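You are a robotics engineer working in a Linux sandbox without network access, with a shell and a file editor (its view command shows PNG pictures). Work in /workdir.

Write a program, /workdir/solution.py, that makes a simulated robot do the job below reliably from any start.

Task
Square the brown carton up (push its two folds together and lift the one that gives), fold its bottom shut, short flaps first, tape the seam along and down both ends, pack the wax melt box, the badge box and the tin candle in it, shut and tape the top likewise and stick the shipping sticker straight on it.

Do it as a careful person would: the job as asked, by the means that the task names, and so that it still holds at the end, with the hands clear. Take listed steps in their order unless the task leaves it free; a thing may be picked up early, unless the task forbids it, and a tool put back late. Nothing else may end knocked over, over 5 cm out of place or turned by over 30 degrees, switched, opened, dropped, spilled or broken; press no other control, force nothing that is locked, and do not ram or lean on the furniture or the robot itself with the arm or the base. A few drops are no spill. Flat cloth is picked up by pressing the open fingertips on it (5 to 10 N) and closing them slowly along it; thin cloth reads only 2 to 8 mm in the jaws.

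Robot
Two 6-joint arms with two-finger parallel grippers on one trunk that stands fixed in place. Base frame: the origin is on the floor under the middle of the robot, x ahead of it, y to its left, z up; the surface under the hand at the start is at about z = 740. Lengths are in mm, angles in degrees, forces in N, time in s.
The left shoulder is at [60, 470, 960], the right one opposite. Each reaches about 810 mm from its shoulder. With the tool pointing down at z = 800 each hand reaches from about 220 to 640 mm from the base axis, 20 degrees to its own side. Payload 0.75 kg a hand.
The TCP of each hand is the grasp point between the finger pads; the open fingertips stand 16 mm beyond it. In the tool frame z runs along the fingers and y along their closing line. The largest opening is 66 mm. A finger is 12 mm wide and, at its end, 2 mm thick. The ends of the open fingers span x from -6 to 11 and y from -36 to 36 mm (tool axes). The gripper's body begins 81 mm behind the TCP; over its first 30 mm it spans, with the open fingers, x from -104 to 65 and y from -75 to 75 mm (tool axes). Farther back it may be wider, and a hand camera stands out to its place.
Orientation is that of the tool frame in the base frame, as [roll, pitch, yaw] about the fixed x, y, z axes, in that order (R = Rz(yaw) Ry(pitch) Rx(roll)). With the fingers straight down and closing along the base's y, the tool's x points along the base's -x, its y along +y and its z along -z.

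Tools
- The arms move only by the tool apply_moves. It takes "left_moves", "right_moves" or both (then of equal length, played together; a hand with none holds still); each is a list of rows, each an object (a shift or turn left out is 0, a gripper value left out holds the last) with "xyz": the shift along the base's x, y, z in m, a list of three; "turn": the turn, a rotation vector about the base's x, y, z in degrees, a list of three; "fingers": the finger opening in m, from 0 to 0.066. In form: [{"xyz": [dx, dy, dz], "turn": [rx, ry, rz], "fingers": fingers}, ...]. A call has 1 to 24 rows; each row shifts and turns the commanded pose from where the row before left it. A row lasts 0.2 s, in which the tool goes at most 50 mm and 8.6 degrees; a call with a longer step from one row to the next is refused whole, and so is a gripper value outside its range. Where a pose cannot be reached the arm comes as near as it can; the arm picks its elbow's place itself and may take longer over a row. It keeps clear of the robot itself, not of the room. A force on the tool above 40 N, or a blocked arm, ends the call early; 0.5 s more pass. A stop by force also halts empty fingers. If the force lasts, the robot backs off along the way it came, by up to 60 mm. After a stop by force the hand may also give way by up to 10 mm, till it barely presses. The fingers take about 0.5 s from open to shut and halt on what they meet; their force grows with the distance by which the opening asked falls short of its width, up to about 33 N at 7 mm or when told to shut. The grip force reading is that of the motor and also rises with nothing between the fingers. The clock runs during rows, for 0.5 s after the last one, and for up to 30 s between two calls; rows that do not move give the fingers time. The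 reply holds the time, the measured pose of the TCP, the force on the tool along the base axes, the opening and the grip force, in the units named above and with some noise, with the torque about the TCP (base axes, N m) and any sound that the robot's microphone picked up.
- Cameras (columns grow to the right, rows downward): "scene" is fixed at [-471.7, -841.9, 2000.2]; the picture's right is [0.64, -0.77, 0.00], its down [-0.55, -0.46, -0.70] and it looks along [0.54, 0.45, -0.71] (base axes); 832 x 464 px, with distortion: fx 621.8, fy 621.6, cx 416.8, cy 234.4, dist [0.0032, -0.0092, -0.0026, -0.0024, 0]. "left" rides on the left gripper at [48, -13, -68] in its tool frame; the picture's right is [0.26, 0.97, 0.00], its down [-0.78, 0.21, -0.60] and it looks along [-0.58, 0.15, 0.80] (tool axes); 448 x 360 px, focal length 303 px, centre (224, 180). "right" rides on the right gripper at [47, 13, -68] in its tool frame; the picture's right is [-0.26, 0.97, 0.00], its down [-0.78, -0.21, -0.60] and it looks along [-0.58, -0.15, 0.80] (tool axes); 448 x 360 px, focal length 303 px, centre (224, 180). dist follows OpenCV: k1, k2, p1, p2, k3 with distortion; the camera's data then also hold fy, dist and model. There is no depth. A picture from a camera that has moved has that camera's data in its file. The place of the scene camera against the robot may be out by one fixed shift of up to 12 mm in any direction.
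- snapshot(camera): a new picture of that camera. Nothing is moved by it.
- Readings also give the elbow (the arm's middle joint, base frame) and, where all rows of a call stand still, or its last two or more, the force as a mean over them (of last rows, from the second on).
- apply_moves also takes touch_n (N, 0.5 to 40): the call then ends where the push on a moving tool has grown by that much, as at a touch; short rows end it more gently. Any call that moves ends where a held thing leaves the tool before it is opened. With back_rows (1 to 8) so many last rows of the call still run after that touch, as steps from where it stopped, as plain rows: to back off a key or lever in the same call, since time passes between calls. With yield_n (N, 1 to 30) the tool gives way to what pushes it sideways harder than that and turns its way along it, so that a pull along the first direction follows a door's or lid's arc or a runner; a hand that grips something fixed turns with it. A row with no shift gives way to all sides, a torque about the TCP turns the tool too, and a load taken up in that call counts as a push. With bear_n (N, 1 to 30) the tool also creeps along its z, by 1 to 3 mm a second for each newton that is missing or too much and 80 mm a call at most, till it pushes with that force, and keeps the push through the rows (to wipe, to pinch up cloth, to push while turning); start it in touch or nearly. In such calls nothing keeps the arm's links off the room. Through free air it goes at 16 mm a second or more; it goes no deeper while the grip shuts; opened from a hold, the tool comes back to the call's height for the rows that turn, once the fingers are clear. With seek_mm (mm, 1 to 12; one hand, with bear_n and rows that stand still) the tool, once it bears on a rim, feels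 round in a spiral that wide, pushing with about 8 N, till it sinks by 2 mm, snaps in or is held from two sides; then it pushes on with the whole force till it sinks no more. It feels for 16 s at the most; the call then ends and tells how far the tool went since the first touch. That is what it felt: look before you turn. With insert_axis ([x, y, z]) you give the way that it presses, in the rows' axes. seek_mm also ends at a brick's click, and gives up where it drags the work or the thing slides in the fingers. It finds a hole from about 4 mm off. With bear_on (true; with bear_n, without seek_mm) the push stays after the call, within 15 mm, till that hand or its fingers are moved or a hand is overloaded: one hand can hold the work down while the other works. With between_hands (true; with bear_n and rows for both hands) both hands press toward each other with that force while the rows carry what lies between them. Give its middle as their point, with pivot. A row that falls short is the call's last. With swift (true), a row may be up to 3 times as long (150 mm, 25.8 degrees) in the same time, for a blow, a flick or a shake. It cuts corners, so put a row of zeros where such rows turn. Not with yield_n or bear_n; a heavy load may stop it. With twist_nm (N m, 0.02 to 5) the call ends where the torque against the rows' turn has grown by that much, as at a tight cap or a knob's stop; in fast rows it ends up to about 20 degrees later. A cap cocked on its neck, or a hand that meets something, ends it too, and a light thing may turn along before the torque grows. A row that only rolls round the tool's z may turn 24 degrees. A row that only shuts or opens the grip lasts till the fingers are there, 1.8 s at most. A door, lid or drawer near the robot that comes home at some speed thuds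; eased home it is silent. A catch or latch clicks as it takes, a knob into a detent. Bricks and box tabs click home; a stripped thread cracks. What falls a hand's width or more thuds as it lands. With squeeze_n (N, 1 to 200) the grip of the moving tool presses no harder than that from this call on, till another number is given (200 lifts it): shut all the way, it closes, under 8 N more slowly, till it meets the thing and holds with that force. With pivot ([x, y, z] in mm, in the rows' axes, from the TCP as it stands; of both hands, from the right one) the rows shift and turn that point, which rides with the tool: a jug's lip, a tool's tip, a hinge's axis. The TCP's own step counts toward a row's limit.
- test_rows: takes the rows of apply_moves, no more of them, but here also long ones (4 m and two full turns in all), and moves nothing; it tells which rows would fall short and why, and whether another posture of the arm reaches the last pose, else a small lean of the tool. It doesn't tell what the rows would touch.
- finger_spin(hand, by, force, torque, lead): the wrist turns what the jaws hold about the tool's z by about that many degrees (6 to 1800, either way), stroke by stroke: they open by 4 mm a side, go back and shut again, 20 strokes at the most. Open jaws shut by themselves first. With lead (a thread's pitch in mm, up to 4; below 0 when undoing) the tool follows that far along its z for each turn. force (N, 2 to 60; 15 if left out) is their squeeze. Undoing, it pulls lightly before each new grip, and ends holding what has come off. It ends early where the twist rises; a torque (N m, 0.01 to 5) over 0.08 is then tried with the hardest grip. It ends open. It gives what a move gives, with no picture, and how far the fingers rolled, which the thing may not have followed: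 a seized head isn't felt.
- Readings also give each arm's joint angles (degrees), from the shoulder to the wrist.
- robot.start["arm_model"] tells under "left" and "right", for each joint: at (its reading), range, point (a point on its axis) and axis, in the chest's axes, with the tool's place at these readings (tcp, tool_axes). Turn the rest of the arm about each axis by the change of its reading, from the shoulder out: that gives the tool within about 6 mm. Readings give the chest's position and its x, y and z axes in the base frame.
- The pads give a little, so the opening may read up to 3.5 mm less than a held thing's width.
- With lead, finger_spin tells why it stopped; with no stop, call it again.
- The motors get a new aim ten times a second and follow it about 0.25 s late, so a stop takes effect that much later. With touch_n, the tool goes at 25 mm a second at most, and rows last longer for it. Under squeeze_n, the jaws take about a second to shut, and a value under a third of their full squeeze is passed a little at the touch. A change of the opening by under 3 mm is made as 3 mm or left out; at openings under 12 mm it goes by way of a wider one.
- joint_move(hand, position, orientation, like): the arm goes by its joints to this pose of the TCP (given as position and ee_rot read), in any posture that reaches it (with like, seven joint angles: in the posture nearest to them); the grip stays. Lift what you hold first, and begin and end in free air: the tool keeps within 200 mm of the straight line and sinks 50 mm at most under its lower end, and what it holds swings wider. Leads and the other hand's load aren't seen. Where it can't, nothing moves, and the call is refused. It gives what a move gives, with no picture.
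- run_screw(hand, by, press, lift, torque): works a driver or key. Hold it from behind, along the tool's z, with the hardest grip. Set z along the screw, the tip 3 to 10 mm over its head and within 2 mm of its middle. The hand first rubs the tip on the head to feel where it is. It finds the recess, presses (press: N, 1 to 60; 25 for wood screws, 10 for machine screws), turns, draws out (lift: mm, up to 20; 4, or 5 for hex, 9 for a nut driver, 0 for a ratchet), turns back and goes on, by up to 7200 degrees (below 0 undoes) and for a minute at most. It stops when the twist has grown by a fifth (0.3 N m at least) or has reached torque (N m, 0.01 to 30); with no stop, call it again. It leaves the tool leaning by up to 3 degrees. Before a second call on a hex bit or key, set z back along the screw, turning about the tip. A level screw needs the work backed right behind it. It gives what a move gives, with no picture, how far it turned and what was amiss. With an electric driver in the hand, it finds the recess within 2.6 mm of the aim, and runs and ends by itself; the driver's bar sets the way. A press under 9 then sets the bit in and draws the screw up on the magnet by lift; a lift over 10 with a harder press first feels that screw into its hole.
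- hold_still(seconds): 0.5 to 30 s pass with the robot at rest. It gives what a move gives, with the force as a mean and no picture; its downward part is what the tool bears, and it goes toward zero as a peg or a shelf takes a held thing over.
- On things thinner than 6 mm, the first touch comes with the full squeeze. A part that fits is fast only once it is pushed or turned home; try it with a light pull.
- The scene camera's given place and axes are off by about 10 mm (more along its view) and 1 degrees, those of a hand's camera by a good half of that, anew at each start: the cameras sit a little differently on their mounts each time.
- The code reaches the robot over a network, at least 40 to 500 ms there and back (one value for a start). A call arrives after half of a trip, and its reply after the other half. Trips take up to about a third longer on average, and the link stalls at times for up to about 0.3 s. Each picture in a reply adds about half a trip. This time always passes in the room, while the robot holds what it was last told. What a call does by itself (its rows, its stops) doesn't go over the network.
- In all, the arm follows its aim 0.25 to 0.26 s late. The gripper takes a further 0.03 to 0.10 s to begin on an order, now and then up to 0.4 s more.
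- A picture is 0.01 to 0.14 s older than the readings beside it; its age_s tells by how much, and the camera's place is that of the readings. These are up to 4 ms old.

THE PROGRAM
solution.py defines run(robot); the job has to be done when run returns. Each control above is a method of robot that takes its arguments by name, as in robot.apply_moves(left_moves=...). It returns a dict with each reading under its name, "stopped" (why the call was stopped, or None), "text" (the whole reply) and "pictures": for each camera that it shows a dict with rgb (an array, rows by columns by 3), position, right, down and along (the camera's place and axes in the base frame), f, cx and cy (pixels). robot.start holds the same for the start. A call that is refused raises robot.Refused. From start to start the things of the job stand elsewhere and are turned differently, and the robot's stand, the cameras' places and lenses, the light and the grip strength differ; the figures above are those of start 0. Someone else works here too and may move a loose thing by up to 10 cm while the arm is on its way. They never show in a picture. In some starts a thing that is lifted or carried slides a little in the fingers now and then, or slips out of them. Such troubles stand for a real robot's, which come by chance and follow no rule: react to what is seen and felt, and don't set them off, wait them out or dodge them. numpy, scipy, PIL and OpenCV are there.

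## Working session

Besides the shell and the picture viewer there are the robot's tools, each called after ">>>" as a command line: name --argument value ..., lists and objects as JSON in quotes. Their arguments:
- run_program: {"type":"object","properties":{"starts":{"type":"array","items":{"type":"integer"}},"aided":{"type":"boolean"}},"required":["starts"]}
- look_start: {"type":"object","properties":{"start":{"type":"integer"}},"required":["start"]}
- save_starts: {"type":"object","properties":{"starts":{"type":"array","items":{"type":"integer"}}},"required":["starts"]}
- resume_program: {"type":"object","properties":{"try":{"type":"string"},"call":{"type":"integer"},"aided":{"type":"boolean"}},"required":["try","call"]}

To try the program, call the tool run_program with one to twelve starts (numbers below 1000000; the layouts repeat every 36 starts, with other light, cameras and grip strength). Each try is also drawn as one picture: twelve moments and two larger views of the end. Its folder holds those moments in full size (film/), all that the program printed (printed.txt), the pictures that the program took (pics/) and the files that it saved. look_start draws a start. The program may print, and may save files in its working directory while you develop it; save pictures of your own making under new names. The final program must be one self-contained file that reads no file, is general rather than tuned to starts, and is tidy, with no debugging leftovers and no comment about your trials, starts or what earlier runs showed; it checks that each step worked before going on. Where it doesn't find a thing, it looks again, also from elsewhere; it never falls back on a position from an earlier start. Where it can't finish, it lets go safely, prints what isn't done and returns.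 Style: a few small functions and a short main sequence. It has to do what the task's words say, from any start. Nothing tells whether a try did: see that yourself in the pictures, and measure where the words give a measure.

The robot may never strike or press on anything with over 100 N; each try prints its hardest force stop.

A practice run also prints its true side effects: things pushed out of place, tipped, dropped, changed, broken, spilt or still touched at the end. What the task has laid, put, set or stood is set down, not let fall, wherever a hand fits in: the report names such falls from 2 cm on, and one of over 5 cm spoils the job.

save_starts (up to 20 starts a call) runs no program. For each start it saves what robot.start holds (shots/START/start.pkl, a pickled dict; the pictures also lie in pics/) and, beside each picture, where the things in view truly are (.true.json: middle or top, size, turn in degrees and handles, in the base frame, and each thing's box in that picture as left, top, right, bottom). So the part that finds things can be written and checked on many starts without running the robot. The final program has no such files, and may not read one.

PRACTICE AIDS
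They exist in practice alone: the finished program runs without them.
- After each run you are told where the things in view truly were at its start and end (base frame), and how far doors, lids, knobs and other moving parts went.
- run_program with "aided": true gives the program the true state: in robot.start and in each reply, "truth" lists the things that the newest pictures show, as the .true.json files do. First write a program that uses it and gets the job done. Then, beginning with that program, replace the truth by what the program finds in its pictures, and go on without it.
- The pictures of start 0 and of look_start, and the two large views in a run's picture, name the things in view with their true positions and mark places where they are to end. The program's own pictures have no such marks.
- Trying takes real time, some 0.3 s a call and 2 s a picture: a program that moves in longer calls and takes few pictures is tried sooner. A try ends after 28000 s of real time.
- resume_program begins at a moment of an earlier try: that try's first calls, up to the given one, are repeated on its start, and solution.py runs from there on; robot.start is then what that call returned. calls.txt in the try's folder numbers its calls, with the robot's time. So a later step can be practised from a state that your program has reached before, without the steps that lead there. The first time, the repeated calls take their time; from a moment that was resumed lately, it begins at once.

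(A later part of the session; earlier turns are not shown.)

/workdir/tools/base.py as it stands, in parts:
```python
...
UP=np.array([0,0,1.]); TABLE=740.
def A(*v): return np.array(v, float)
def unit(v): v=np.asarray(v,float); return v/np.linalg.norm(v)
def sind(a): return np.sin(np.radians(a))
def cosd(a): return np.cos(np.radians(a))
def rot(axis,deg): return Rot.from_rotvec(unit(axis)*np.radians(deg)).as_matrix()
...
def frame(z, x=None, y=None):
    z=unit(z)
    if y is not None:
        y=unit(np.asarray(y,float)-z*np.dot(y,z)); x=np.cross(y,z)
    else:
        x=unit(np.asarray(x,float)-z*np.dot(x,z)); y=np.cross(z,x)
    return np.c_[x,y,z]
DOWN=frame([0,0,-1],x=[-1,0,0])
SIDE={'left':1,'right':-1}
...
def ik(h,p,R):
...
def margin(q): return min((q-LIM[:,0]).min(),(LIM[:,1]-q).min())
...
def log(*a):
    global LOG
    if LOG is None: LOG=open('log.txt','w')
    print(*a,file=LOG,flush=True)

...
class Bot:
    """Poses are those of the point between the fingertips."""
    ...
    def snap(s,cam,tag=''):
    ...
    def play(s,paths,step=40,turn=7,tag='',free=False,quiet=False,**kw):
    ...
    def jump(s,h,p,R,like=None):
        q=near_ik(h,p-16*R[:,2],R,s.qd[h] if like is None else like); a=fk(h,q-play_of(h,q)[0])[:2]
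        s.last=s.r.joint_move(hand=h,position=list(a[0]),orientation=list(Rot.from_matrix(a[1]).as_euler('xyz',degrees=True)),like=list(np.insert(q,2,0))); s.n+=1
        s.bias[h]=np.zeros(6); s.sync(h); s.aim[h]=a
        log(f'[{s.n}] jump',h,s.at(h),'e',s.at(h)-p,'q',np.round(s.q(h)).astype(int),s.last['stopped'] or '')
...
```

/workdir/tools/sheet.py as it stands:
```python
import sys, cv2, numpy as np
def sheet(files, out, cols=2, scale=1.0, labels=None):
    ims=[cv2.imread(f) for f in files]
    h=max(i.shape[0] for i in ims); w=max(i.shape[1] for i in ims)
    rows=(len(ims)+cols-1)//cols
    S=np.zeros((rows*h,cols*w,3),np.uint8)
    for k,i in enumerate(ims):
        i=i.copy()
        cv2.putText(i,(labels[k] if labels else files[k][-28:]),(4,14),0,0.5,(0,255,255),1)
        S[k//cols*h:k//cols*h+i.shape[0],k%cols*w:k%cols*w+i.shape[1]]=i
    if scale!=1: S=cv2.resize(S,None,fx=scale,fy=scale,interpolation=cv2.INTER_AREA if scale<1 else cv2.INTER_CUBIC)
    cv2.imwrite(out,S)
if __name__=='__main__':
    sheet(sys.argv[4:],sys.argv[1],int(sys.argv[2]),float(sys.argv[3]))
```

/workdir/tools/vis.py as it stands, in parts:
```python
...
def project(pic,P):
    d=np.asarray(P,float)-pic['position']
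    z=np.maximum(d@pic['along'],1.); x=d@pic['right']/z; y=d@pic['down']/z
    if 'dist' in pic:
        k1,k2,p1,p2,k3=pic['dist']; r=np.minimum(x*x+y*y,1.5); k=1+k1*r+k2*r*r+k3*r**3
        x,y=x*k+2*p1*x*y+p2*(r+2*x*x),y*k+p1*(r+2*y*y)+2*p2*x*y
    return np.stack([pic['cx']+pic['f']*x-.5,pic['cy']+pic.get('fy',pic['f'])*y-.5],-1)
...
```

>>> run_program --starts '[33]' --aided true

```text
start 33: the program ran to its end; ended at 49 s after 52 calls; force stops 0; side effects: order carton front bottom is still touched; picture: runs/017_start33/film.png
truly, at the start (base frame, mm): brown carton middle [469.0, -5.0, 742.0], turned -90.0 degrees; wax melt box middle [469.0, 180.0, 756.0], turned 0.0 degrees; brown carton inside top [424.0, -5.0, 818.0], turned -90.0 degrees; badge box middle [612.0, 133.0, 754.0], turned 179.0 degrees; tin candle middle [457.0, 272.0, 758.0], turned 40.0 degrees; shipping sticker middle [554.0, 290.0, 815.0], turned -90.0 degrees; brown carton front bottom flap middle [380.0, -5.0, 742.0], turned to 0.0 degrees (shut 90.0, open 0.0); brown carton back bottom flap middle [380.0, -155.0, 751.0], turned to 0.0 degrees (shut 90.0, open 0.0); brown carton left bottom flap middle [384.0, 25.0, 748.0], turned to 0.0 degrees (shut 90.0, open 0.0); label feeder middle [580.0, 290.0, 777.0], turned -90.0 degrees; brown carton right bottom flap middle [384.0, -185.0, 744.0], turned to -0.0 degrees (shut 90.0, open 0.0); brown carton left wall middle [469.0, 25.0, 748.0], turned to 2.0 degrees (shut 90.0, open 0.0); brown carton back wall middle [469.0, -155.0, 751.0], turned to 178.0 degrees (shut 90.0, open 0.0); brown carton right wall middle [469.0, -185.0, 744.0], turned to 2.0 degrees (shut 90.0, open 0.0); brown carton left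 top flap middle [554.0, 25.0, 748.0], turned to 0.0 degrees (shut 90.0, open 0.0); brown carton front top flap middle [558.0, -5.0, 742.0], turned to 0.0 degrees (shut 90.0, open 0.0)
truly, at the end (base frame, mm): wax melt box middle [469.0, 180.0, 756.0], turned 0.0 degrees; brown carton inside top [438.0, -7.0, 819.0], turned -91.0 degrees; badge box middle [612.0, 133.0, 754.0], turned 179.0 degrees; tin candle middle [457.0, 272.0, 758.0], turned 40.0 degrees; shipping sticker middle [554.0, 290.0, 815.0], turned -90.0 degrees; brown carton front bottom flap middle [393.0, -6.0, 742.0], turned to -0.0 degrees (shut 90.0, open 0.0); brown carton left bottom flap middle [398.0, 25.0, 756.0], turned to 0.4 degrees (shut 90.0, open 0.0); brown carton right bottom flap middle [395.0, -186.0, 753.0], turned to -0.0 degrees (shut 90.0, open 0.0); brown carton back bottom flap middle [392.0, -155.0, 767.0], turned to 0.0 degrees (shut 90.0, open 0.0); brown carton right wall middle [480.0, -187.0, 753.0], turned to 8.3 degrees (shut 90.0, open 0.0); brown carton left wall middle [483.0, 24.0, 756.0], turned to 8.3 degrees (shut 90.0, open 0.0); brown carton back wall middle [480.0, -156.0, 767.0], turned to 171.7 degrees (shut 90.0, open 0.0); red tape gun middle [483.0, -416.0, 769.0], turned 10.0 degrees; brown carton back top flap middle [569.0, -157.0, 767.0], turned to 0.0 degrees (shut 90.0, open 0.0); brown carton front top flap middle [571.0, -8.0, 742.0], turned to 0.0 degrees (shut 90.0, open 0.0); brown carton left top flap middle [568.0, 23.0, 756.0], turned to 0.0 degrees (shut 90.0, open 0.0)
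truly, parts that move: brown carton front bottom flap turns from 90 (shut) to 0 (open) degrees: 0 at the start, 0 to 0.5 on the way, -0 at the end; brown carton back bottom flap turns from 90 (shut) to 0 (open) degrees: 0 at the start, 0 to 0 on the way, 0 at the end; brown carton left bottom flap turns from 90 (shut) to 0 (open) degrees: 0 at the start, 0 to 0.4 on the way, 0.4 at the end; brown carton right bottom flap turns from 90 (shut) to 0 (open) degrees: -0 at the start, -0 to -0 on the way, -0 at the end; brown carton left wall turns from 90 (shut) to 0 (open) degrees: 2 at the start, 2 to 39.4 on the way, 8.3 at the end; brown carton back wall turns from 90 (shut) to 0 (open) degrees: 178 at the start, 140.6 to 178 on the way, 171.7 at the end; brown carton right wall turns from 90 (shut) to 0 (open) degrees: 2 at the start, 2 to 39.4 on the way, 8.3 at the end; brown carton left top flap turns from 90 (shut) to 0 (open) degrees: 0 at the start, 0 to 0 on the way, 0 at the end
```

```bash
cd /workdir; tools/lg | cut -c1-150; python3 tools/show.py - 3 400 left right
```

```text
 [1] snap scene bbf=0 bw=178 fbf=0 ftf=0 lbf=0 ltf=0 lw=2 rbf=-0 rw=2 ([469.0, -5.0, 742.0], -90.0, 0)
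margins [4. 19.]
margins [29. 38.]
[2] l [324.6 -29.2 808.3] e [-2.4 0.8 -1.7] F [-1 4 0] op 0.0 q [74 45 73 -40 58 5]
[2] r [433.5 -280.4 805.8] e [-0.5 -0.4 -4.2] F [-3 -1 1] op 0.0 q [10 25 114 50 47 -27]
[3] l [324.8 -30.6 754.3] e [-2.2 -0.6 0.3] F [-1 3 1] op 0.0 q [74 51 73 -43 54 10]
[3] r [432.4 -280. 753.8] e [-1.6 0. -0.2] F [-2 -1 1] op 0.0 q [10 33 113 56 43 -35]
[13] feel l [328.7 -32.4 739.4] e [1.7 -2.4 5.4] F [-6.7 12.7 13.5]
[23] feel r [436.5 -279.7 737.8] e [2.5 0.3 3.8] F [-7.7 -4.4 12.8]
[24] l [327.8 -31.5 741.9] e [0.8 -1.5 -2. ] F [1 -4 -3] op 0.0 q [74 53 72 -44 53 10]
 trim l 2 [0.6 1. 0.5]
[27] in l [336.3 -28.4 744.5] e [3.3 1.6 0.6] F [-1 3 1] op 0.0 q [73 53 72 -43 53 9]
 trim l 0 [3.3 1.6 0.6]
[28] in l [341.6 -29. 743.6] e [2.6 1. -0.3] F [-1 3 1] op 0.0 q [72 53 71 -43 53 9]
 trim l 0 [2.6 1. -0.3]
[29] in l [346. -29.3 743.4] e [1. 0.7 -0.5] F [-2 3 1] op 0.0 q [72 54 70 -43 53 8]
 trim l 0 [1. 0.7 -0.5]
[30] in l [351.4 -28.9 744.3] e [0.4 1.1 0.4] F [-2 4 1] op 0.0 q [71 54 70 -43 53 7]
 trim l 0 [0.4 1.1 0.4]
 [31] snap left bbf=0 btf=0 bw=178 fbf=0 ftf=0 lbf=0 lw=2 rbf=-0 rtf=-0 rw=2 
[34] feel l [353.6 -32. 743. ] e [2.6 -2. 5.2] F [-1.4 2. 3.5]
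 [35] snap left bbf=0 btf=0 bw=178 fbf=-0 ftf=0 lbf=0 lw=2 rbf=-0 rtf=-0 rw=2 
[36] r [435.9 -279.9 741.6] e [1.9 0.1 1.8] F [2 0 -2] op 0.0 q [10 35 113 58 42 -38]
[37] r [432.6 -262.1 741.2] e [3.6 -7.1 1.3] F [1 -2 -2] op 0.0 q [13 35 113 60 40 -36]
 [38] snap right bbf=0 btf=0 bw=178 fbf=-0 ftf=0 lbf=0 lw=2 rbf=-0 rtf=-0 rw=2 
[39] th8 r [432.2 -260.7 754. ] e [3.2 -7.2 -1.4] F [2 -2 -3] op 0.0 q [13 33 113 57 41 -33]
 [40] snap scene bbf=0 btf=0 bw=173 fbf=-0 ftf=0 lbf=0 lw=7 rbf=-0 rtf=-0 rw=7 
[41] th14 r [433. -258.4 769.3] e [4. -7.8 -1.5] F [4 -2 -4] op 0.0 q [13 30 113 56 42 -30]
 [42] snap scene bbf=0 btf=0 bw=167 fbf=-0 ftf=0 lbf=0 lw=13 rbf=-0 rtf=-0 rw=13 
[43] th20 r [433.1 -254.1 785.8] e [4.1 -8.1 -0. ] F [1 -3 -4] op 0.0 q [14 28 113 54 43 -27]
 [44] snap scene bbf=0 btf=0 bw=161 fbf=-0 ftf=0 lbf=0 lw=19 rbf=-0 rtf=-0 rw=19 
[45] th30 r [433.9 -244.1 808.9] e [4.9 -9.2 -0.7] F [1 -3 -3] op 0.0 q [16 25 112 51 45 -21]
 [46] snap scene bbf=0 btf=0 bw=151 fbf=-0 ftf=0 lbf=0 lw=29 rbf=-0 rtf=-0 rw=29 
[47] th40 r [433.8 -229.5 830.8] e [4.8 -9.6 -0.2] F [1 -4 -3] op 0.0 q [17 23 111 49 46 -17]
 [48] snap scene bbf=0 btf=0 bw=141 fbf=0 ftf=0 lbf=0 lw=39 rbf=-0 rtf=-0 rw=39 
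[49] r [431.2 -261.5 829.7] e [2.2 -1.6 -1.3] F [3 0 -1] op 0.0 q [13 21 113 49 48 -22]
 [50] snap scene bbf=0 btf=0 bw=172 fbf=-0 ftf=0 lbf=0 ltf=0 lw=8 rbf=-0 
 [51] snap scene bbf=0 btf=0 bw=172 fbf=-0 ftf=0 lbf=0 ltf=0 lw=8 rbf=-0 
```

View /workdir/view/a.png

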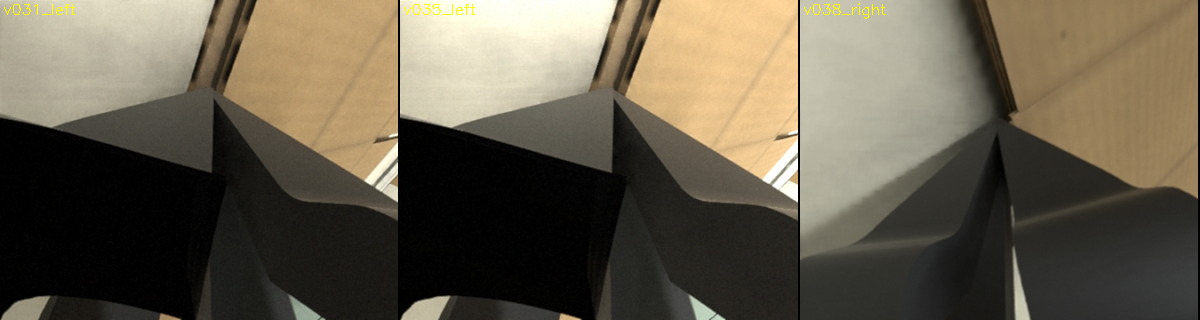

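```bash
cd /workdir
cat > tools/e9.py <<'EOF'
def run(robot):
    b=Bot(robot)
    b.snap('scene')
    yaw=-91; u=A(cosd(yaw),sind(yaw),0); v=np.cross(UP,u); o=A(482,-8,740)
    P=lambda a,bb,z:o+a*u+bb*v+z*UP
    R=b.goal['right'][1]
    arc=lambda th,r=138:(P(105+r*cosd(th)+3.5*sind(th),-42,3.5+r*sind(th)-3.5*cosd(th)),R)
    now=40
    for top in (70,90,105,120,135):
        b.play({'right':[arc(t,max(138,150-(t-40)*.5)) for t in np.arange(now+5,top+1,5)]},tag=f'to{top}')
        b.snap('scene')
        now=top-50
        b.play({'right':[arc(t,138) for t in np.arange(top-5,now-1,-5)]},tag=f'back')
        b.snap('scene')
    robot.hold_still(seconds=20)
    b.snap('scene')
EOF
cat tools/base.py tools/e9.py > solution.py; tail -8 runs/017*/calls.txt
```

```text
45 35.9 s apply_moves
46 35.9 s snapshot
47 37.5 s apply_moves
48 37.6 s snapshot
49 38.4 s apply_moves
50 38.5 s snapshot
51 49.1 s hold_still
52 49.1 s snapshot
```

>>> resume_program --try "017_start33" --call 48 --aided true

```text
start 33: the program ran to its end; ended at 87 s after 23 calls; force stops 0; side effects: order carton right is still touched; order carton back is still touched; picture: runs/018_start33/film.png
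truly, at the start (base frame, mm): brown carton middle [469.0, -5.0, 742.0], turned -90.0 degrees; wax melt box middle [469.0, 180.0, 756.0], turned 0.0 degrees; brown carton inside top [424.0, -5.0, 818.0], turned -90.0 degrees; badge box middle [612.0, 133.0, 754.0], turned 179.0 degrees; tin candle middle [457.0, 272.0, 758.0], turned 40.0 degrees; shipping sticker middle [554.0, 290.0, 815.0], turned -90.0 degrees; brown carton front bottom flap middle [380.0, -5.0, 742.0], turned to 0.0 degrees (shut 90.0, open 0.0); brown carton back bottom flap middle [380.0, -155.0, 751.0], turned to 0.0 degrees (shut 90.0, open 0.0); brown carton left bottom flap middle [384.0, 25.0, 748.0], turned to 0.0 degrees (shut 90.0, open 0.0); label feeder middle [580.0, 290.0, 777.0], turned -90.0 degrees; brown carton right bottom flap middle [384.0, -185.0, 744.0], turned to -0.0 degrees (shut 90.0, open 0.0); brown carton left wall middle [469.0, 25.0, 748.0], turned to 2.0 degrees (shut 90.0, open 0.0); brown carton back wall middle [469.0, -155.0, 751.0], turned to 178.0 degrees (shut 90.0, open 0.0); brown carton right wall middle [469.0, -185.0, 744.0], turned to 2.0 degrees (shut 90.0, open 0.0); brown carton left top flap middle [554.0, 25.0, 748.0], turned to 0.0 degrees (shut 90.0, open 0.0); brown carton front top flap middle [558.0, -5.0, 742.0], turned to 0.0 degrees (shut 90.0, open 0.0)
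truly, at the end (base frame, mm): brown carton middle [561.0, 30.0, 754.0], turned -115.0 degrees; wax melt box middle [480.0, 220.0, 756.0], turned -20.0 degrees; badge box middle [621.0, 179.0, 754.0], turned 165.0 degrees; tin candle middle [461.0, 284.0, 758.0], turned 40.0 degrees; shipping sticker middle [554.0, 290.0, 815.0], turned -90.0 degrees; brown carton right bottom flap middle [421.0, -67.0, 830.0], turned to -1.2 degrees (shut 90.0, open 0.0); brown carton right wall middle [498.0, -103.0, 831.0], turned to 49.8 degrees (shut 90.0, open 0.0); brown carton back bottom flap middle [446.0, -6.0, 883.0], turned to 1.1 degrees (shut 90.0, open 0.0); brown carton back wall middle [526.0, -44.0, 884.0], turned to 130.2 degrees (shut 90.0, open 0.0); brown carton right top flap middle [575.0, -139.0, 831.0], turned to -0.0 degrees (shut 90.0, open 0.0); brown carton front bottom flap middle [481.0, 68.0, 755.0], turned to 1.1 degrees (shut 90.0, open 0.0); brown carton back top flap middle [606.0, -82.0, 884.0], turned to 0.0 degrees (shut 90.0, open 0.0); brown carton left bottom flap middle [512.0, 124.0, 807.0], turned to 1.4 degrees (shut 90.0, open 0.0); brown carton left wall middle [589.0, 88.0, 807.0], turned to 49.8 degrees (shut 90.0, open 0.0); brown carton front top flap middle [641.0, -9.0, 755.0], turned to 0.6 degrees (shut 90.0, open 0.0); brown carton left top flap middle [665.0, 52.0, 807.0], turned to 0.5 degrees (shut 90.0, open 0.0)
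truly, parts that move: brown carton front bottom flap turns from 90 (shut) to 0 (open) degrees: 0 at the start, 0 to 3.4 on the way, 1.1 at the end; brown carton back bottom flap turns from 90 (shut) to 0 (open) degrees: 0 at the start, 0 to 14.7 on the way, 1.1 at the end; brown carton left bottom flap turns from 90 (shut) to 0 (open) degrees: 0 at the start, 0 to 7.9 on the way, 1.4 at the end; brown carton right bottom flap turns from 90 (shut) to 0 (open) degrees: -0 at the start, -5.3 to -0 on the way, -1.2 at the end; brown carton left wall turns from 90 (shut) to 0 (open) degrees: 2 at the start, 2 to 97.2 on the way, 49.8 at the end; brown carton back wall turns from 90 (shut) to 0 (open) degrees: 178 at the start, 82.8 to 178 on the way, 130.2 at the end; brown carton right wall turns from 90 (shut) to 0 (open) degrees: 2 at the start, 2 to 97.2 on the way, 49.8 at the end; brown carton left top flap turns from 90 (shut) to 0 (open) degrees: 0 at the start, 0 to 0.5 on the way, 0.5 at the end
```

```bash
cd /workdir; tools/lg | cut -c1-150; python3 tools/show.py - 4 400 scene
```

```text
 [1] snap scene bbf=0 btf=0 bw=141 fbf=0 lbf=0 lw=39 rbf=-0 rtf=-0 rw=39 ([482.0, -7.0, 742.0], -91.0, 1)
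[2] to70 r [449.2 -175.6 873. ] e [11.9 -12.9 1. ] F [-1 -9 -3] op 0.0 q [24 22 101 42 48 -1]
 [3] snap scene bbf=15 btf=0 bw=122 fbf=1 ftf=0 lbf=0 ltf=0 lw=58 rtf=-0 rw=58 ([491.0, 10.0, 745.0], -86.0, 2)
[4] back r [432.8 -230. 795.2] e [-3. 13.1 7.8] F [0 0 1] op 0.0 q [17 28 111 54 43 -26]
 [5] snap scene bbf=1 btf=0 bw=159 fbf=1 lbf=0 lw=21 rbf=-1 rtf=-0 rw=21 ([500.0, 11.0, 742.0], -93.0, 1)
[6] to90 r [437.1 -109.5 888.1] e [-1. 6.2 6.6] F [-4 -4 1] op 0.0 q [32 25 94 40 49 8]
 [7] snap scene bbf=1 btf=0 bw=133 fbf=1 ftf=1 lbf=1 ltf=0 lw=47 rtf=-0 ([535.0, 64.0, 755.0], -105.0, 7)
[8] back r [433.4 -207.6 837.3] e [-2.9 12.6 7.8] F [1 0 2] op 0.0 q [20 23 109 49 46 -16]
 [9] snap scene bbf=1 btf=0 bw=152 fbf=1 ftf=1 lbf=1 lw=28 rbf=-1 rtf=-0 ([541.0, 4.0, 750.0], -105.0, 4)
[10] to105 r [439.5 -74.9 883.4] e [0.8 5. 5.7] F [-4 -5 1] op 0.0 q [36 29 88 38 47 13]
 [11] snap scene bbf=1 btf=0 bw=112 fbf=0 ftf=1 lbf=4 ltf=0 lw=69 rtf=-0 rw=68 ([551.0, 50.0, 743.0], -114.0, 1)
[12] back r [433.9 -183.2 862.2] e [-2.8 11.1 7.7] F [0 0 1] op 0.0 q [23 21 105 46 47 -8]
 [13] snap scene bbf=1 btf=0 bw=147 fbf=0 ftf=1 lbf=2 ltf=0 lw=33 rtf=-0 ([564.0, 2.0, 754.0], -112.0, 7)
[14] to120 r [454.7 -42.9 890.7] e [15.4 3.4 26. ] F [-1 -5 15] op 0.0 q [38 32 81 38 47 17]
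 [15] snap scene bbf=1 btf=0 bw=96 fbf=2 ftf=1 lbf=4 lw=84 rbf=-1 rtf=-0 rw=84 ([564.0, 32.0, 744.0], -120.0, 2)
[16] back r [433.7 -151. 881. ] e [-3.6 11.7 9. ] F [3 2 -2] op 0.0 q [27 22 100 43 49 0]
 [17] snap scene bbf=1 btf=0 bw=140 fbf=1 ftf=1 lbf=2 ltf=0 lw=40 rtf=-0 ([564.0, 15.0, 756.0], -114.0, 8)
[18] to135 r [465.3 -11.5 890.2] e [25.5 5.7 46.7] F [1 -4 21] op 0.0 q [40 36 75 38 44 19]
 [19] snap scene bbf=1 btf=0 bw=83 fbf=3 ftf=1 lbf=8 lw=97 rbf=-1 rtf=-0 rw=97 ([561.0, 33.0, 745.0], -120.0, 3)
[20] back r [435.9 -115.8 889.2] e [-2. 12. 8.5] F [4 3 -2] op 0.0 q [31 24 95 41 49 6]
 [21] snap scene bbf=1 btf=0 bw=130 fbf=1 ftf=1 lbf=2 ltf=0 lw=50 rtf=-0 rw=50 ([565.0, 30.0, 754.0], -116.0, 6)
 [22] snap scene bbf=1 btf=0 bw=130 fbf=1 ftf=1 lbf=1 ltf=0 lw=50 rtf=-0 rw=50 ([561.0, 30.0, 754.0], -115.0, 7)
```

View /workdir/view/a.png

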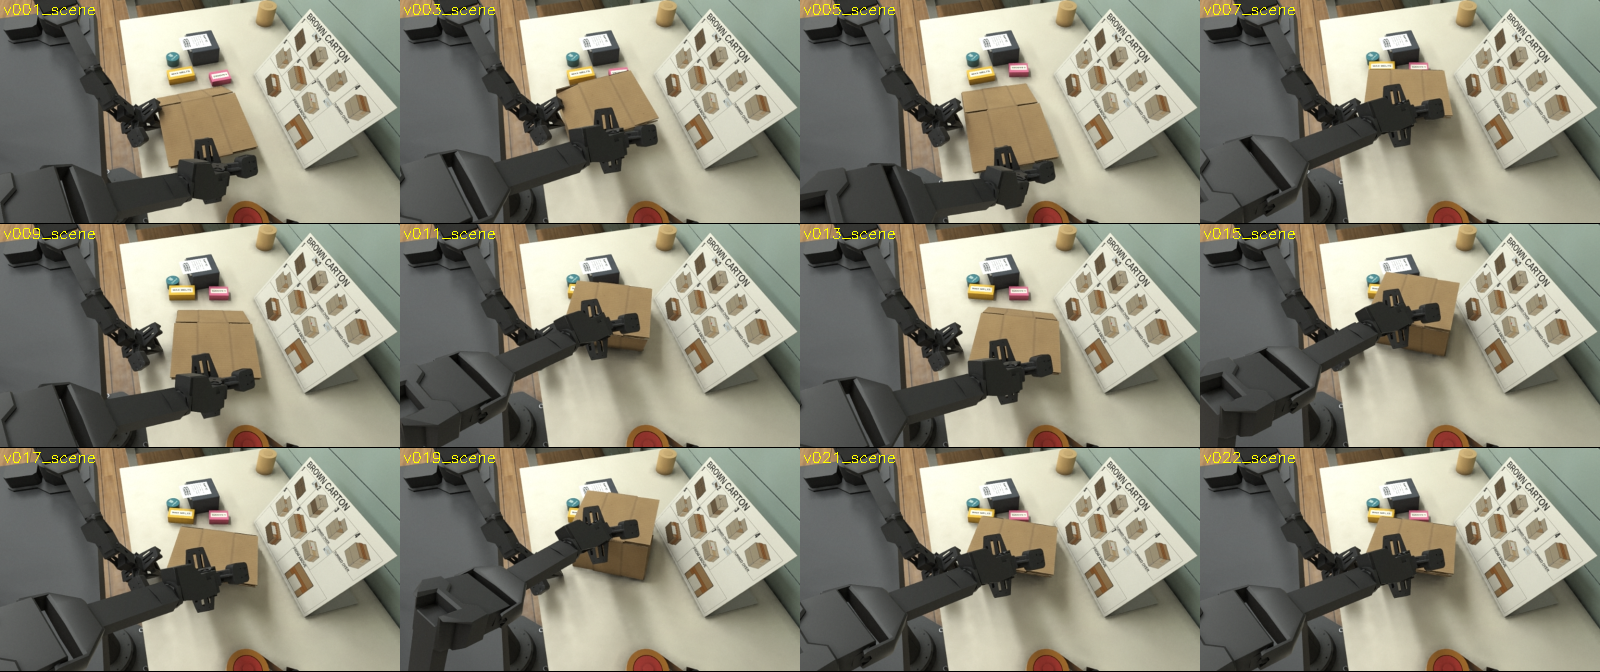

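```bash
cd /workdir
cat >> tools/base.py <<'EOF'
def view_pose(h,at,look,d,roll):
    s=SIDE[h]; look=unit(look); C=frame(look,x=roll)
    M=np.c_[unit([0.26*s,0.97,0]),unit([-.78,.21*s,-.6]),unit([-.58,.15*s,.8])]
    R=Rot.from_matrix(C@M.T).as_matrix(); p=at+d*.12*C[:,1]-d*look-R@A(48,-13*s,-68)
    return p+16*R[:,2],R
def look(b,h,at,lk,d,tag=''):
    c=[]
    for r in range(0,360,15):
        p,R=view_pose(h,at,lk,d,A(cosd(r),sind(r),.3*cosd(r+40)))
        S=ik(h,p-16*R[:,2],R)
        if S and p[2]>815 and (p-216*R[:,2])[2]>900 and (p-216*R[:,2])[0]>190: c.append((min(margin(S[0]),30)-abs(S[0][3])*.1-abs(S[0][5])*.03,r,p,R,S[0]))
    if not c: log('no view'); return
    _,r,p,R,q=max(c,key=lambda x:x[0]); b.jump(h,p,R,like=q); return b.snap(h,tag)
EOF
cat > tools/e10.py <<'EOF'
def run(robot):
    b=Bot(robot)
    b.jump('left',A(330,380,1000),DOWN)
    g=A(483,-416,769); ax=A(cosd(10),sind(10),0); sd=np.cross(UP,ax)
    b.jump('right',A(400,-416,1000),DOWN)
    look(b,'right',g,-UP,330)
    log(b.T['red tape gun'])
    look(b,'right',g+110*ax,-UP,190)
    look(b,'right',g-80*ax,-UP,200)
    look(b,'right',g,-UP+1.2*sd,300)
    look(b,'right',g+100*ax,-UP+1.2*sd,210)
    b.jump('right',A(400,-416,1000),DOWN)
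    look(b,'right',g,-UP-1.2*sd,290)
    look(b,'right',g+100*ax,-UP-1.2*sd,210)
    b.jump('right',A(400,-416,1000),DOWN)
    look(b,'right',g+120*ax,-UP-.5*ax,200)
    look(b,'right',g-60*ax,-UP+.7*ax,230)
EOF
cat tools/base.py tools/e10.py > solution.py
```

```text
(no output)
```

>>> resume_program --try "017_start33" --call 1 --aided true

```text
start 33: the program ran to its end; ended at 24 s after 22 calls; force stops 0; side effects: none; picture: runs/019_start33/film.png
truly, at the start (base frame, mm): brown carton middle [469.0, -5.0, 742.0], turned -90.0 degrees; wax melt box middle [469.0, 180.0, 756.0], turned 0.0 degrees; brown carton inside top [424.0, -5.0, 818.0], turned -90.0 degrees; badge box middle [612.0, 133.0, 754.0], turned 179.0 degrees; tin candle middle [457.0, 272.0, 758.0], turned 40.0 degrees; shipping sticker middle [554.0, 290.0, 815.0], turned -90.0 degrees; brown carton front bottom flap middle [380.0, -5.0, 742.0], turned to 0.0 degrees (shut 90.0, open 0.0); brown carton back bottom flap middle [380.0, -155.0, 751.0], turned to 0.0 degrees (shut 90.0, open 0.0); brown carton left bottom flap middle [384.0, 25.0, 748.0], turned to 0.0 degrees (shut 90.0, open 0.0); label feeder middle [580.0, 290.0, 777.0], turned -90.0 degrees; brown carton right bottom flap middle [384.0, -185.0, 744.0], turned to -0.0 degrees (shut 90.0, open 0.0); brown carton left wall middle [469.0, 25.0, 748.0], turned to 2.0 degrees (shut 90.0, open 0.0); brown carton back wall middle [469.0, -155.0, 751.0], turned to 178.0 degrees (shut 90.0, open 0.0); brown carton right wall middle [469.0, -185.0, 744.0], turned to 2.0 degrees (shut 90.0, open 0.0); brown carton left top flap middle [554.0, 25.0, 748.0], turned to 0.0 degrees (shut 90.0, open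 0.0); brown carton front top flap middle [558.0, -5.0, 742.0], turned to 0.0 degrees (shut 90.0, open 0.0)
truly, at the end (base frame, mm): brown carton middle [469.0, -5.0, 742.0], turned -90.0 degrees; wax melt box middle [469.0, 180.0, 756.0], turned 0.0 degrees; brown carton inside top [424.0, -5.0, 818.0], turned -90.0 degrees; badge box middle [612.0, 133.0, 754.0], turned 179.0 degrees; tin candle middle [457.0, 272.0, 758.0], turned 40.0 degrees; shipping sticker middle [554.0, 290.0, 815.0], turned -90.0 degrees; red tape gun middle [483.0, -416.0, 769.0], turned 10.0 degrees; brown carton right bottom flap middle [384.0, -185.0, 744.0], turned to -0.0 degrees (shut 90.0, open 0.0); brown carton right wall middle [469.0, -185.0, 744.0], turned to 2.0 degrees (shut 90.0, open 0.0); brown carton back bottom flap middle [380.0, -155.0, 751.0], turned to 0.0 degrees (shut 90.0, open 0.0); brown carton back wall middle [469.0, -155.0, 751.0], turned to 178.0 degrees (shut 90.0, open 0.0); brown carton right top flap middle [554.0, -185.0, 744.0], turned to -0.0 degrees (shut 90.0, open 0.0); label feeder middle [580.0, 290.0, 777.0], turned -90.0 degrees; brown carton back top flap middle [558.0, -155.0, 751.0], turned to 0.0 degrees (shut 90.0, open 0.0); brown carton left bottom flap middle [384.0, 25.0, 748.0], turned to 0.0 degrees (shut 90.0, open 0.0)
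truly, parts that move: brown carton front bottom flap turns from 90 (shut) to 0 (open) degrees: 0 at the start, 0 to 0 on the way, 0 at the end; brown carton back bottom flap turns from 90 (shut) to 0 (open) degrees: 0 at the start, 0 to 0 on the way, 0 at the end; brown carton left bottom flap turns from 90 (shut) to 0 (open) degrees: 0 at the start, 0 to 0 on the way, 0 at the end; brown carton right bottom flap turns from 90 (shut) to 0 (open) degrees: -0 at the start, -0 to -0 on the way, -0 at the end; brown carton left wall turns from 90 (shut) to 0 (open) degrees: 2 at the start, 2 to 2 on the way, 2 at the end; brown carton back wall turns from 90 (shut) to 0 (open) degrees: 178 at the start, 178 to 178 on the way, 178 at the end; brown carton right wall turns from 90 (shut) to 0 (open) degrees: 2 at the start, 2 to 2 on the way, 2 at the end; brown carton left top flap turns from 90 (shut) to 0 (open) degrees: 0 at the start, 0 to 0 on the way, 0 at the end
```

```bash
cd /workdir; tools/lg | grep -v snap | cut -c1-250; python3 tools/show.py - 3 560 right
```

```text
[1] jump left [331.2 378.5 1000.3] e [1.2 -1.5 0.3] q [19 -13 113 0 81 19] 
[2] jump right [401.6 -415. 999.1] e [1.6 1. -0.9] q [9 -2 101 0 82 9] 
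[3] jump right [480. -445.8 1003.7] e [-2.6 -0.5 1.7] q [-14 15 85 35 89 57] 
{'name': 'red tape gun', 'centre': [483.0, -416.0, 769.0], 'size': [307.0, 125.0, 58.0], 'yaw': 10.0, 'tilt': 0, 'foot_top_z': [740.0, 798.0], 'handles': [[394.0, -449.0, 769.0]]}
[5] jump right [584.7 -410. 867.1] e [-3. -1.2 5.1] q [-7 36 79 40 66 65] 
[7] jump right [418.4 -437.9 867.2] e [2.6 -0.9 -4.8] q [-4 32 87 15 95 8] 
[9] jump right [511.8 -551. 921.8] e [-1.8 1.8 3.8] q [-15 32 68 9 93 -120] 
[11] jump right [594.5 -476. 862.8] e [1.9 -0.8 10.2] q [-7 38 68 16 71 -134] 
[13] jump right [403.2 -416.3 999.5] e [3.2 -0.3 -0.5] q [9 -2 101 0 81 9] 
[14] jump right [462. -284.6 915.4] e [-1.1 0.2 4.2] q [30 26 79 -11 84 91] 
[16] jump right [564.3 -325.4 857.9] e [-2.3 -2.7 5.3] q [22 39 68 -14 74 94] 
[18] jump right [402.7 -415.3 999.4] e [2.7 0.7 -0.6] q [9 -2 101 0 81 9] 
[19] jump right [633. -390.7 873.5] e [-2. 0.7 6.4] q [5 43 58 8 70 148] 
[21] jump right [364.5 -437.9 887.6] e [1.6 0.2 -0.2] q [5 0 122 1 60 -18] 
```

View /workdir/view/a.png

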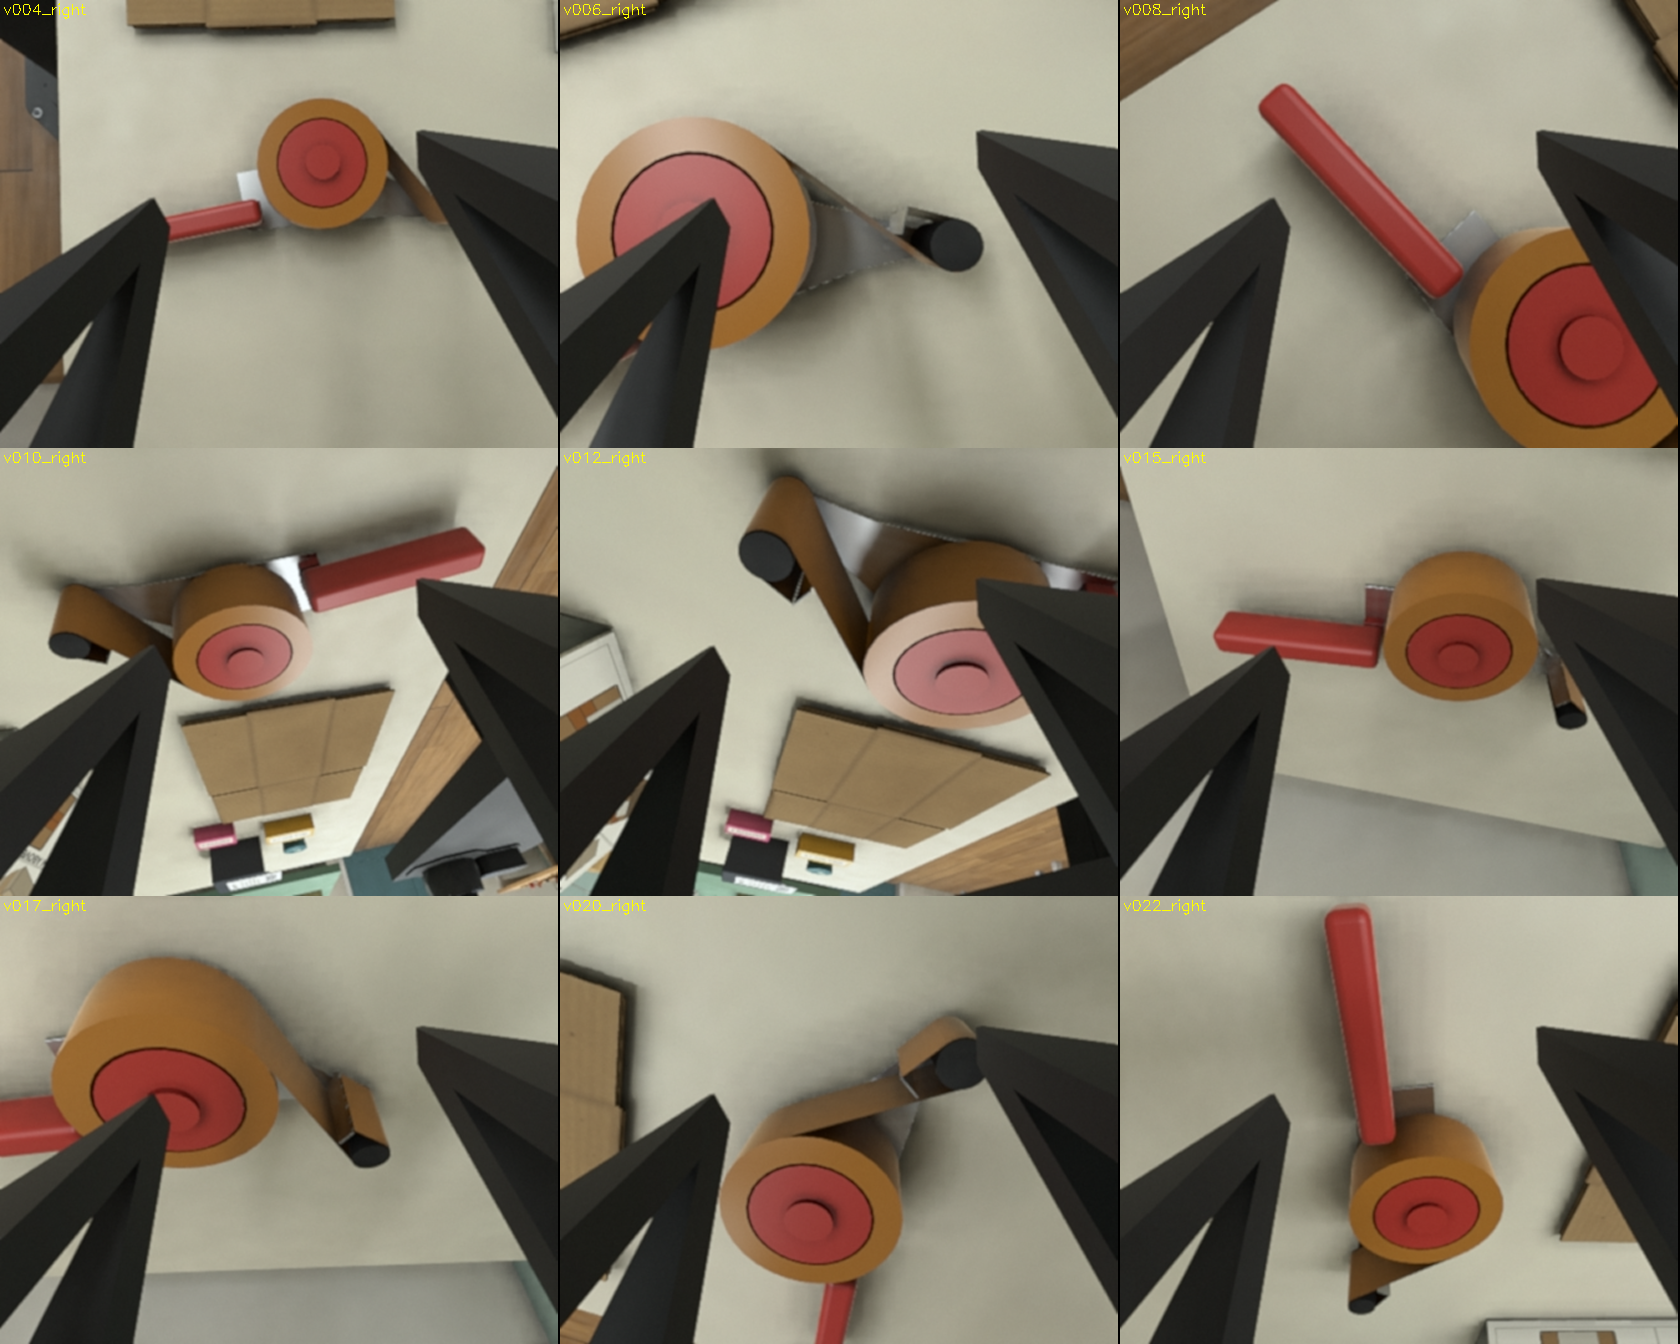

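```bash
cd /workdir; cat > tools/o2.py <<'EOF'
exec(open('/workdir/tools/base.py').read()); exec(open('/workdir/tools/vis.py').read())
def load(run,n):
    import glob
    d=glob.glob(f'/workdir/runs/{run}*')[0]; s=[x for x in pickle.load(open(d+'/shots.pkl','rb')) if x['n']==n][0]
    return dict(s['pic'],rgb=cv2.imread(f"{d}/v{n:03d}_{s['cam']}.png")[...,::-1]),s
def ortho(pic,o,ax,ay,xr,yr,k):
    X,Y=np.meshgrid(np.arange(*xr,1/k),np.arange(yr[1],yr[0],-1/k)); q=project(pic,o+X[...,None]*ax+Y[...,None]*ay).astype('f4')
    im=cv2.remap(pic['rgb'][...,::-1],q[...,0],q[...,1],cv2.INTER_CUBIC)
    for x in range(int(np.ceil(xr[0]/20))*20,xr[1],20):
        for y in range(int(np.ceil(yr[0]/20))*20,yr[1],20): cv2.circle(im,(int((x-xr[0])*k),int((yr[1]-y)*k)),1+(x%100==0 and y%100==0)*2,(255,0,0),-1)
    return im
EOF
python3 - <<'EOF'
exec(open('/workdir/tools/o2.py').read())
ax=A(cosd(10),sind(10),0); ay=np.cross(UP,ax)
a=ortho(load('019',4)[0],A(483,-416,794),ax,ay,(-170,170),(-90,90),2.5)
b=ortho(load('019',6)[0],A(483,-416,794),ax,ay,(0,170),(-90,0),5)
c=ortho(load('019',8)[0],A(483,-416,784),ax,ay,(-170,0),(-60,30),5)
cv2.imwrite('view/a.png',np.vstack([a,b,c]))
EOF
```

```text
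(no output)
```

View /workdir/view/a.png

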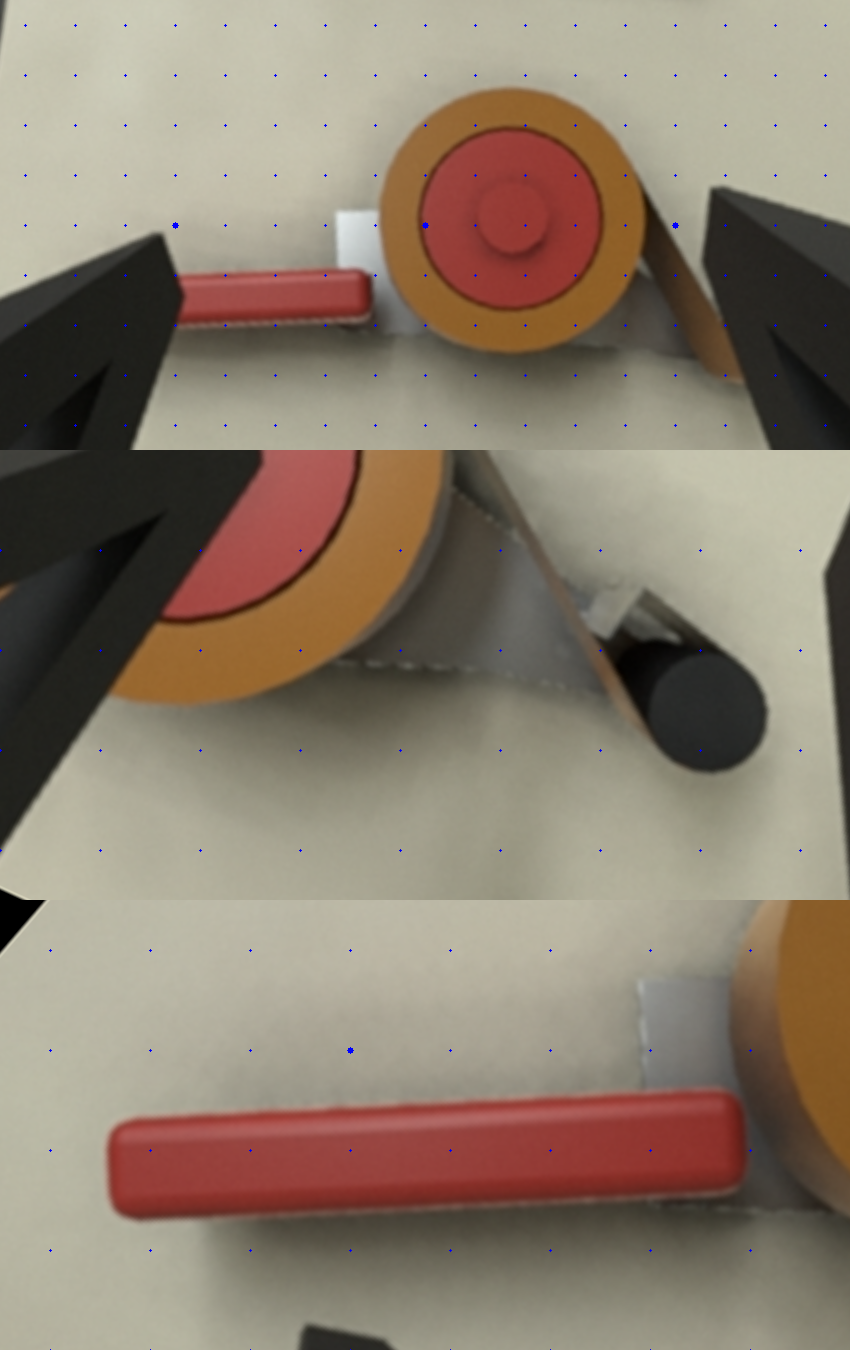

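```bash
cd /workdir
cat >> tools/base.py <<'EOF'
def gunR(d,al):
    X=-d*cosd(al)-UP*sind(al); Y=-d*sind(al)+UP*cosd(al); return np.c_[X,Y,np.cross(X,Y)]
def gun_grasp(lean=0,sx=1,gx=-185):
    return A(gx,33.5,-15),frame(A(sind(lean),0,-cosd(lean)),x=A(sx,0,0))
def held(G,p,R): return p+R@G[0],R@G[1]
EOF
python3 - <<'EOF'
exec(open('/workdir/tools/base.py').read())
for lean in (0,25):
  for sx in (1,-1):
    G=gun_grasp(lean,sx); print('lean',lean,'sx',sx)
    p,R=held(G,A(630,-440,769),rot(UP,10)); print('  pick',np.round(ik('right',p-16*R[:,2],R)[0]))
    for psi in (90,60):
      d=A(cosd(psi+90),sind(psi+90),0); c=A(400,-80,0)
      for s,z,al in ((-120,790,110),(-120,930,100),(0,930,80),(120,930,40),(120,790,10),(120,790,50)):
        p,R=held(G,c+s*d+z*UP,gunR(d,al)); S=ik('right',p-16*R[:,2],R)
        print('  ',psi,s,z,al,np.round(p-216*R[:,2]),np.round(S[0]) if S else None)
EOF
```

```text
lean 0 sx 1
  pick [  5.  27. 113.   0.  40. 175.]
   90 -120 790 110 [ 615. -281.  952.] [ 19.  65.  41.  95.  72. -86.]
   90 -120 930 100 [ 585. -281. 1106.] [ 20.  46.  47.  91.  70. -83.]
   90 0 930 80 [ 401. -281. 1118.] [  29.   11.  103.  103.   64. -128.]
   90 120 930 40 [ 160. -281. 1075.] [ 62. -15. 144. 140.  47. 160.]
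   90 120 790 10 [ 104. -281.  855.] [ 77.  40. 149. 167.  98.  98.]
   90 120 790 50 [ 187. -281.  953.] [ 56.  14. 147. 145.  74. 151.]
   60 -120 790 110 [ 485. -361.  952.] [  14.   37.   98.  125.   60. -124.]
   60 -120 930 100 [ 460. -347. 1106.] [  17.   17.   97.  114.   48. -113.]
   60 0 930 80 [ 300. -255. 1118.] [  42.   -0.  119.  145.   33. -160.]
   60 120 930 40 [  91. -134. 1075.] [  85.    7.  119. -142.   43.  100.]
   60 120 790 10 [  43. -106.  855.] [  93.   44.  114. -145.   72.   88.]
   60 120 790 50 [ 115. -147.  953.] [  80.   23.  126. -157.   61.  128.]
lean 0 sx -1
  pick [  5.  27. 113.   0.  40.  -5.]
   90 -120 790 110 [ 615. -281.  952.] [19. 65. 41. 95. 72. 94.]
   90 -120 930 100 [ 585. -281. 1106.] [20. 46. 47. 91. 70. 97.]
   90 0 930 80 [ 401. -281. 1118.] [ 29.  11. 103. 103.  64.  52.]
   90 120 930 40 [ 160. -281. 1075.] [ 62. -15. 144. 140.  47. -20.]
   90 120 790 10 [ 104. -281.  855.] [ 77.  40. 149. 167.  98. -82.]
   90 120 790 50 [ 187. -281.  953.] [ 56.  14. 147. 145.  74. -29.]
   60 -120 790 110 [ 485. -361.  952.] [ 14.  37.  98. 125.  60.  56.]
   60 -120 930 100 [ 460. -347. 1106.] [ 17.  17.  97. 114.  48.  67.]
   60 0 930 80 [ 300. -255. 1118.] [ 42.  -0. 119. 145.  33.  20.]
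   60 120 930 40 [  91. -134. 1075.] [  85.    7.  119. -142.   43.  -80.]
   60 120 790 10 [  43. -106.  855.] [  93.   44.  114. -145.   72.  -92.]
   60 120 790 50 [ 115. -147.  953.] [  80.   23.  126. -157.   61.  -52.]
lean 25 sx 1
  pick [  3.  21. 134.  71.   3. 103.]
   90 -120 790 110 [ 646. -261. 1038.] None
   90 -120 930 100 [ 601. -261. 1196.] None
   90 0 930 80 [ 385. -261. 1208.] [ 33.   6.  93.  65.  53. -93.]
   90 120 930 40 [  90. -261. 1133.] [  82.  -23.  138. -128.   14.   80.]
   90 120 790 10 [  14. -261.  871.] [ 102.   35.  146. -143.   87.  100.]
   90 120 790 50 [ 128. -261. 1023.] [ 72.  -4. 147. 178.  34. 139.]
   60 -120 790 110 [ 523. -360. 1038.] [ 13.  32.  86.  82.  50. -86.]
   60 -120 930 100 [ 484. -337. 1196.] [ 17.  17.  79.  63.  49. -65.]
   60 0 930 80 [ 297. -229. 1208.] [ 46.  -3. 104.  32.  17. -46.]
   60 120 930 40 [  41.  -81. 1133.] [ 93.  10. 102. -88.  50.  53.]
   60 120 790 10 [-25. -43. 871.] [ 101.   48.   97. -108.   73.   66.]
   60 120 790 50 [  74. -101. 1023.] [  88.   18.  115. -108.   44.   90.]
lean 25 sx -1
  pick [  3.  21. 134.  71.   3. -77.]
   90 -120 790 110 [ 646. -261. 1038.] None
   90 -120 930 100 [ 601. -261. 1196.] None
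   90 0 930 80 [ 385. -261. 1208.] [33.  6. 93. 65. 53. 87.]
   90 120 930 40 [  90. -261. 1133.] [  82.  -23.  138. -128.   14. -100.]
   90 120 790 10 [  14. -261.  871.] [ 102.   35.  146. -143.   87.  -80.]
   90 120 790 50 [ 128. -261. 1023.] [ 72.  -4. 147. 178.  34. -41.]
   60 -120 790 110 [ 523. -360. 1038.] [13. 32. 86. 82. 50. 94.]
   60 -120 930 100 [ 484. -337. 1196.] [ 17.  17.  79.  63.  49. 115.]
   60 0 930 80 [ 297. -229. 1208.] [ 46.  -3. 104.  32.  17. 134.]
   60 120 930 40 [  41.  -81. 1133.] [  93.   10.  102.  -88.   50. -127.]
   60 120 790 10 [-25. -43. 871.] [ 101.   48.   97. -108.   73. -114.]
   60 120 790 50 [  74. -101. 1023.] [  88.   18.  115. -108.   44.  -90.]
```

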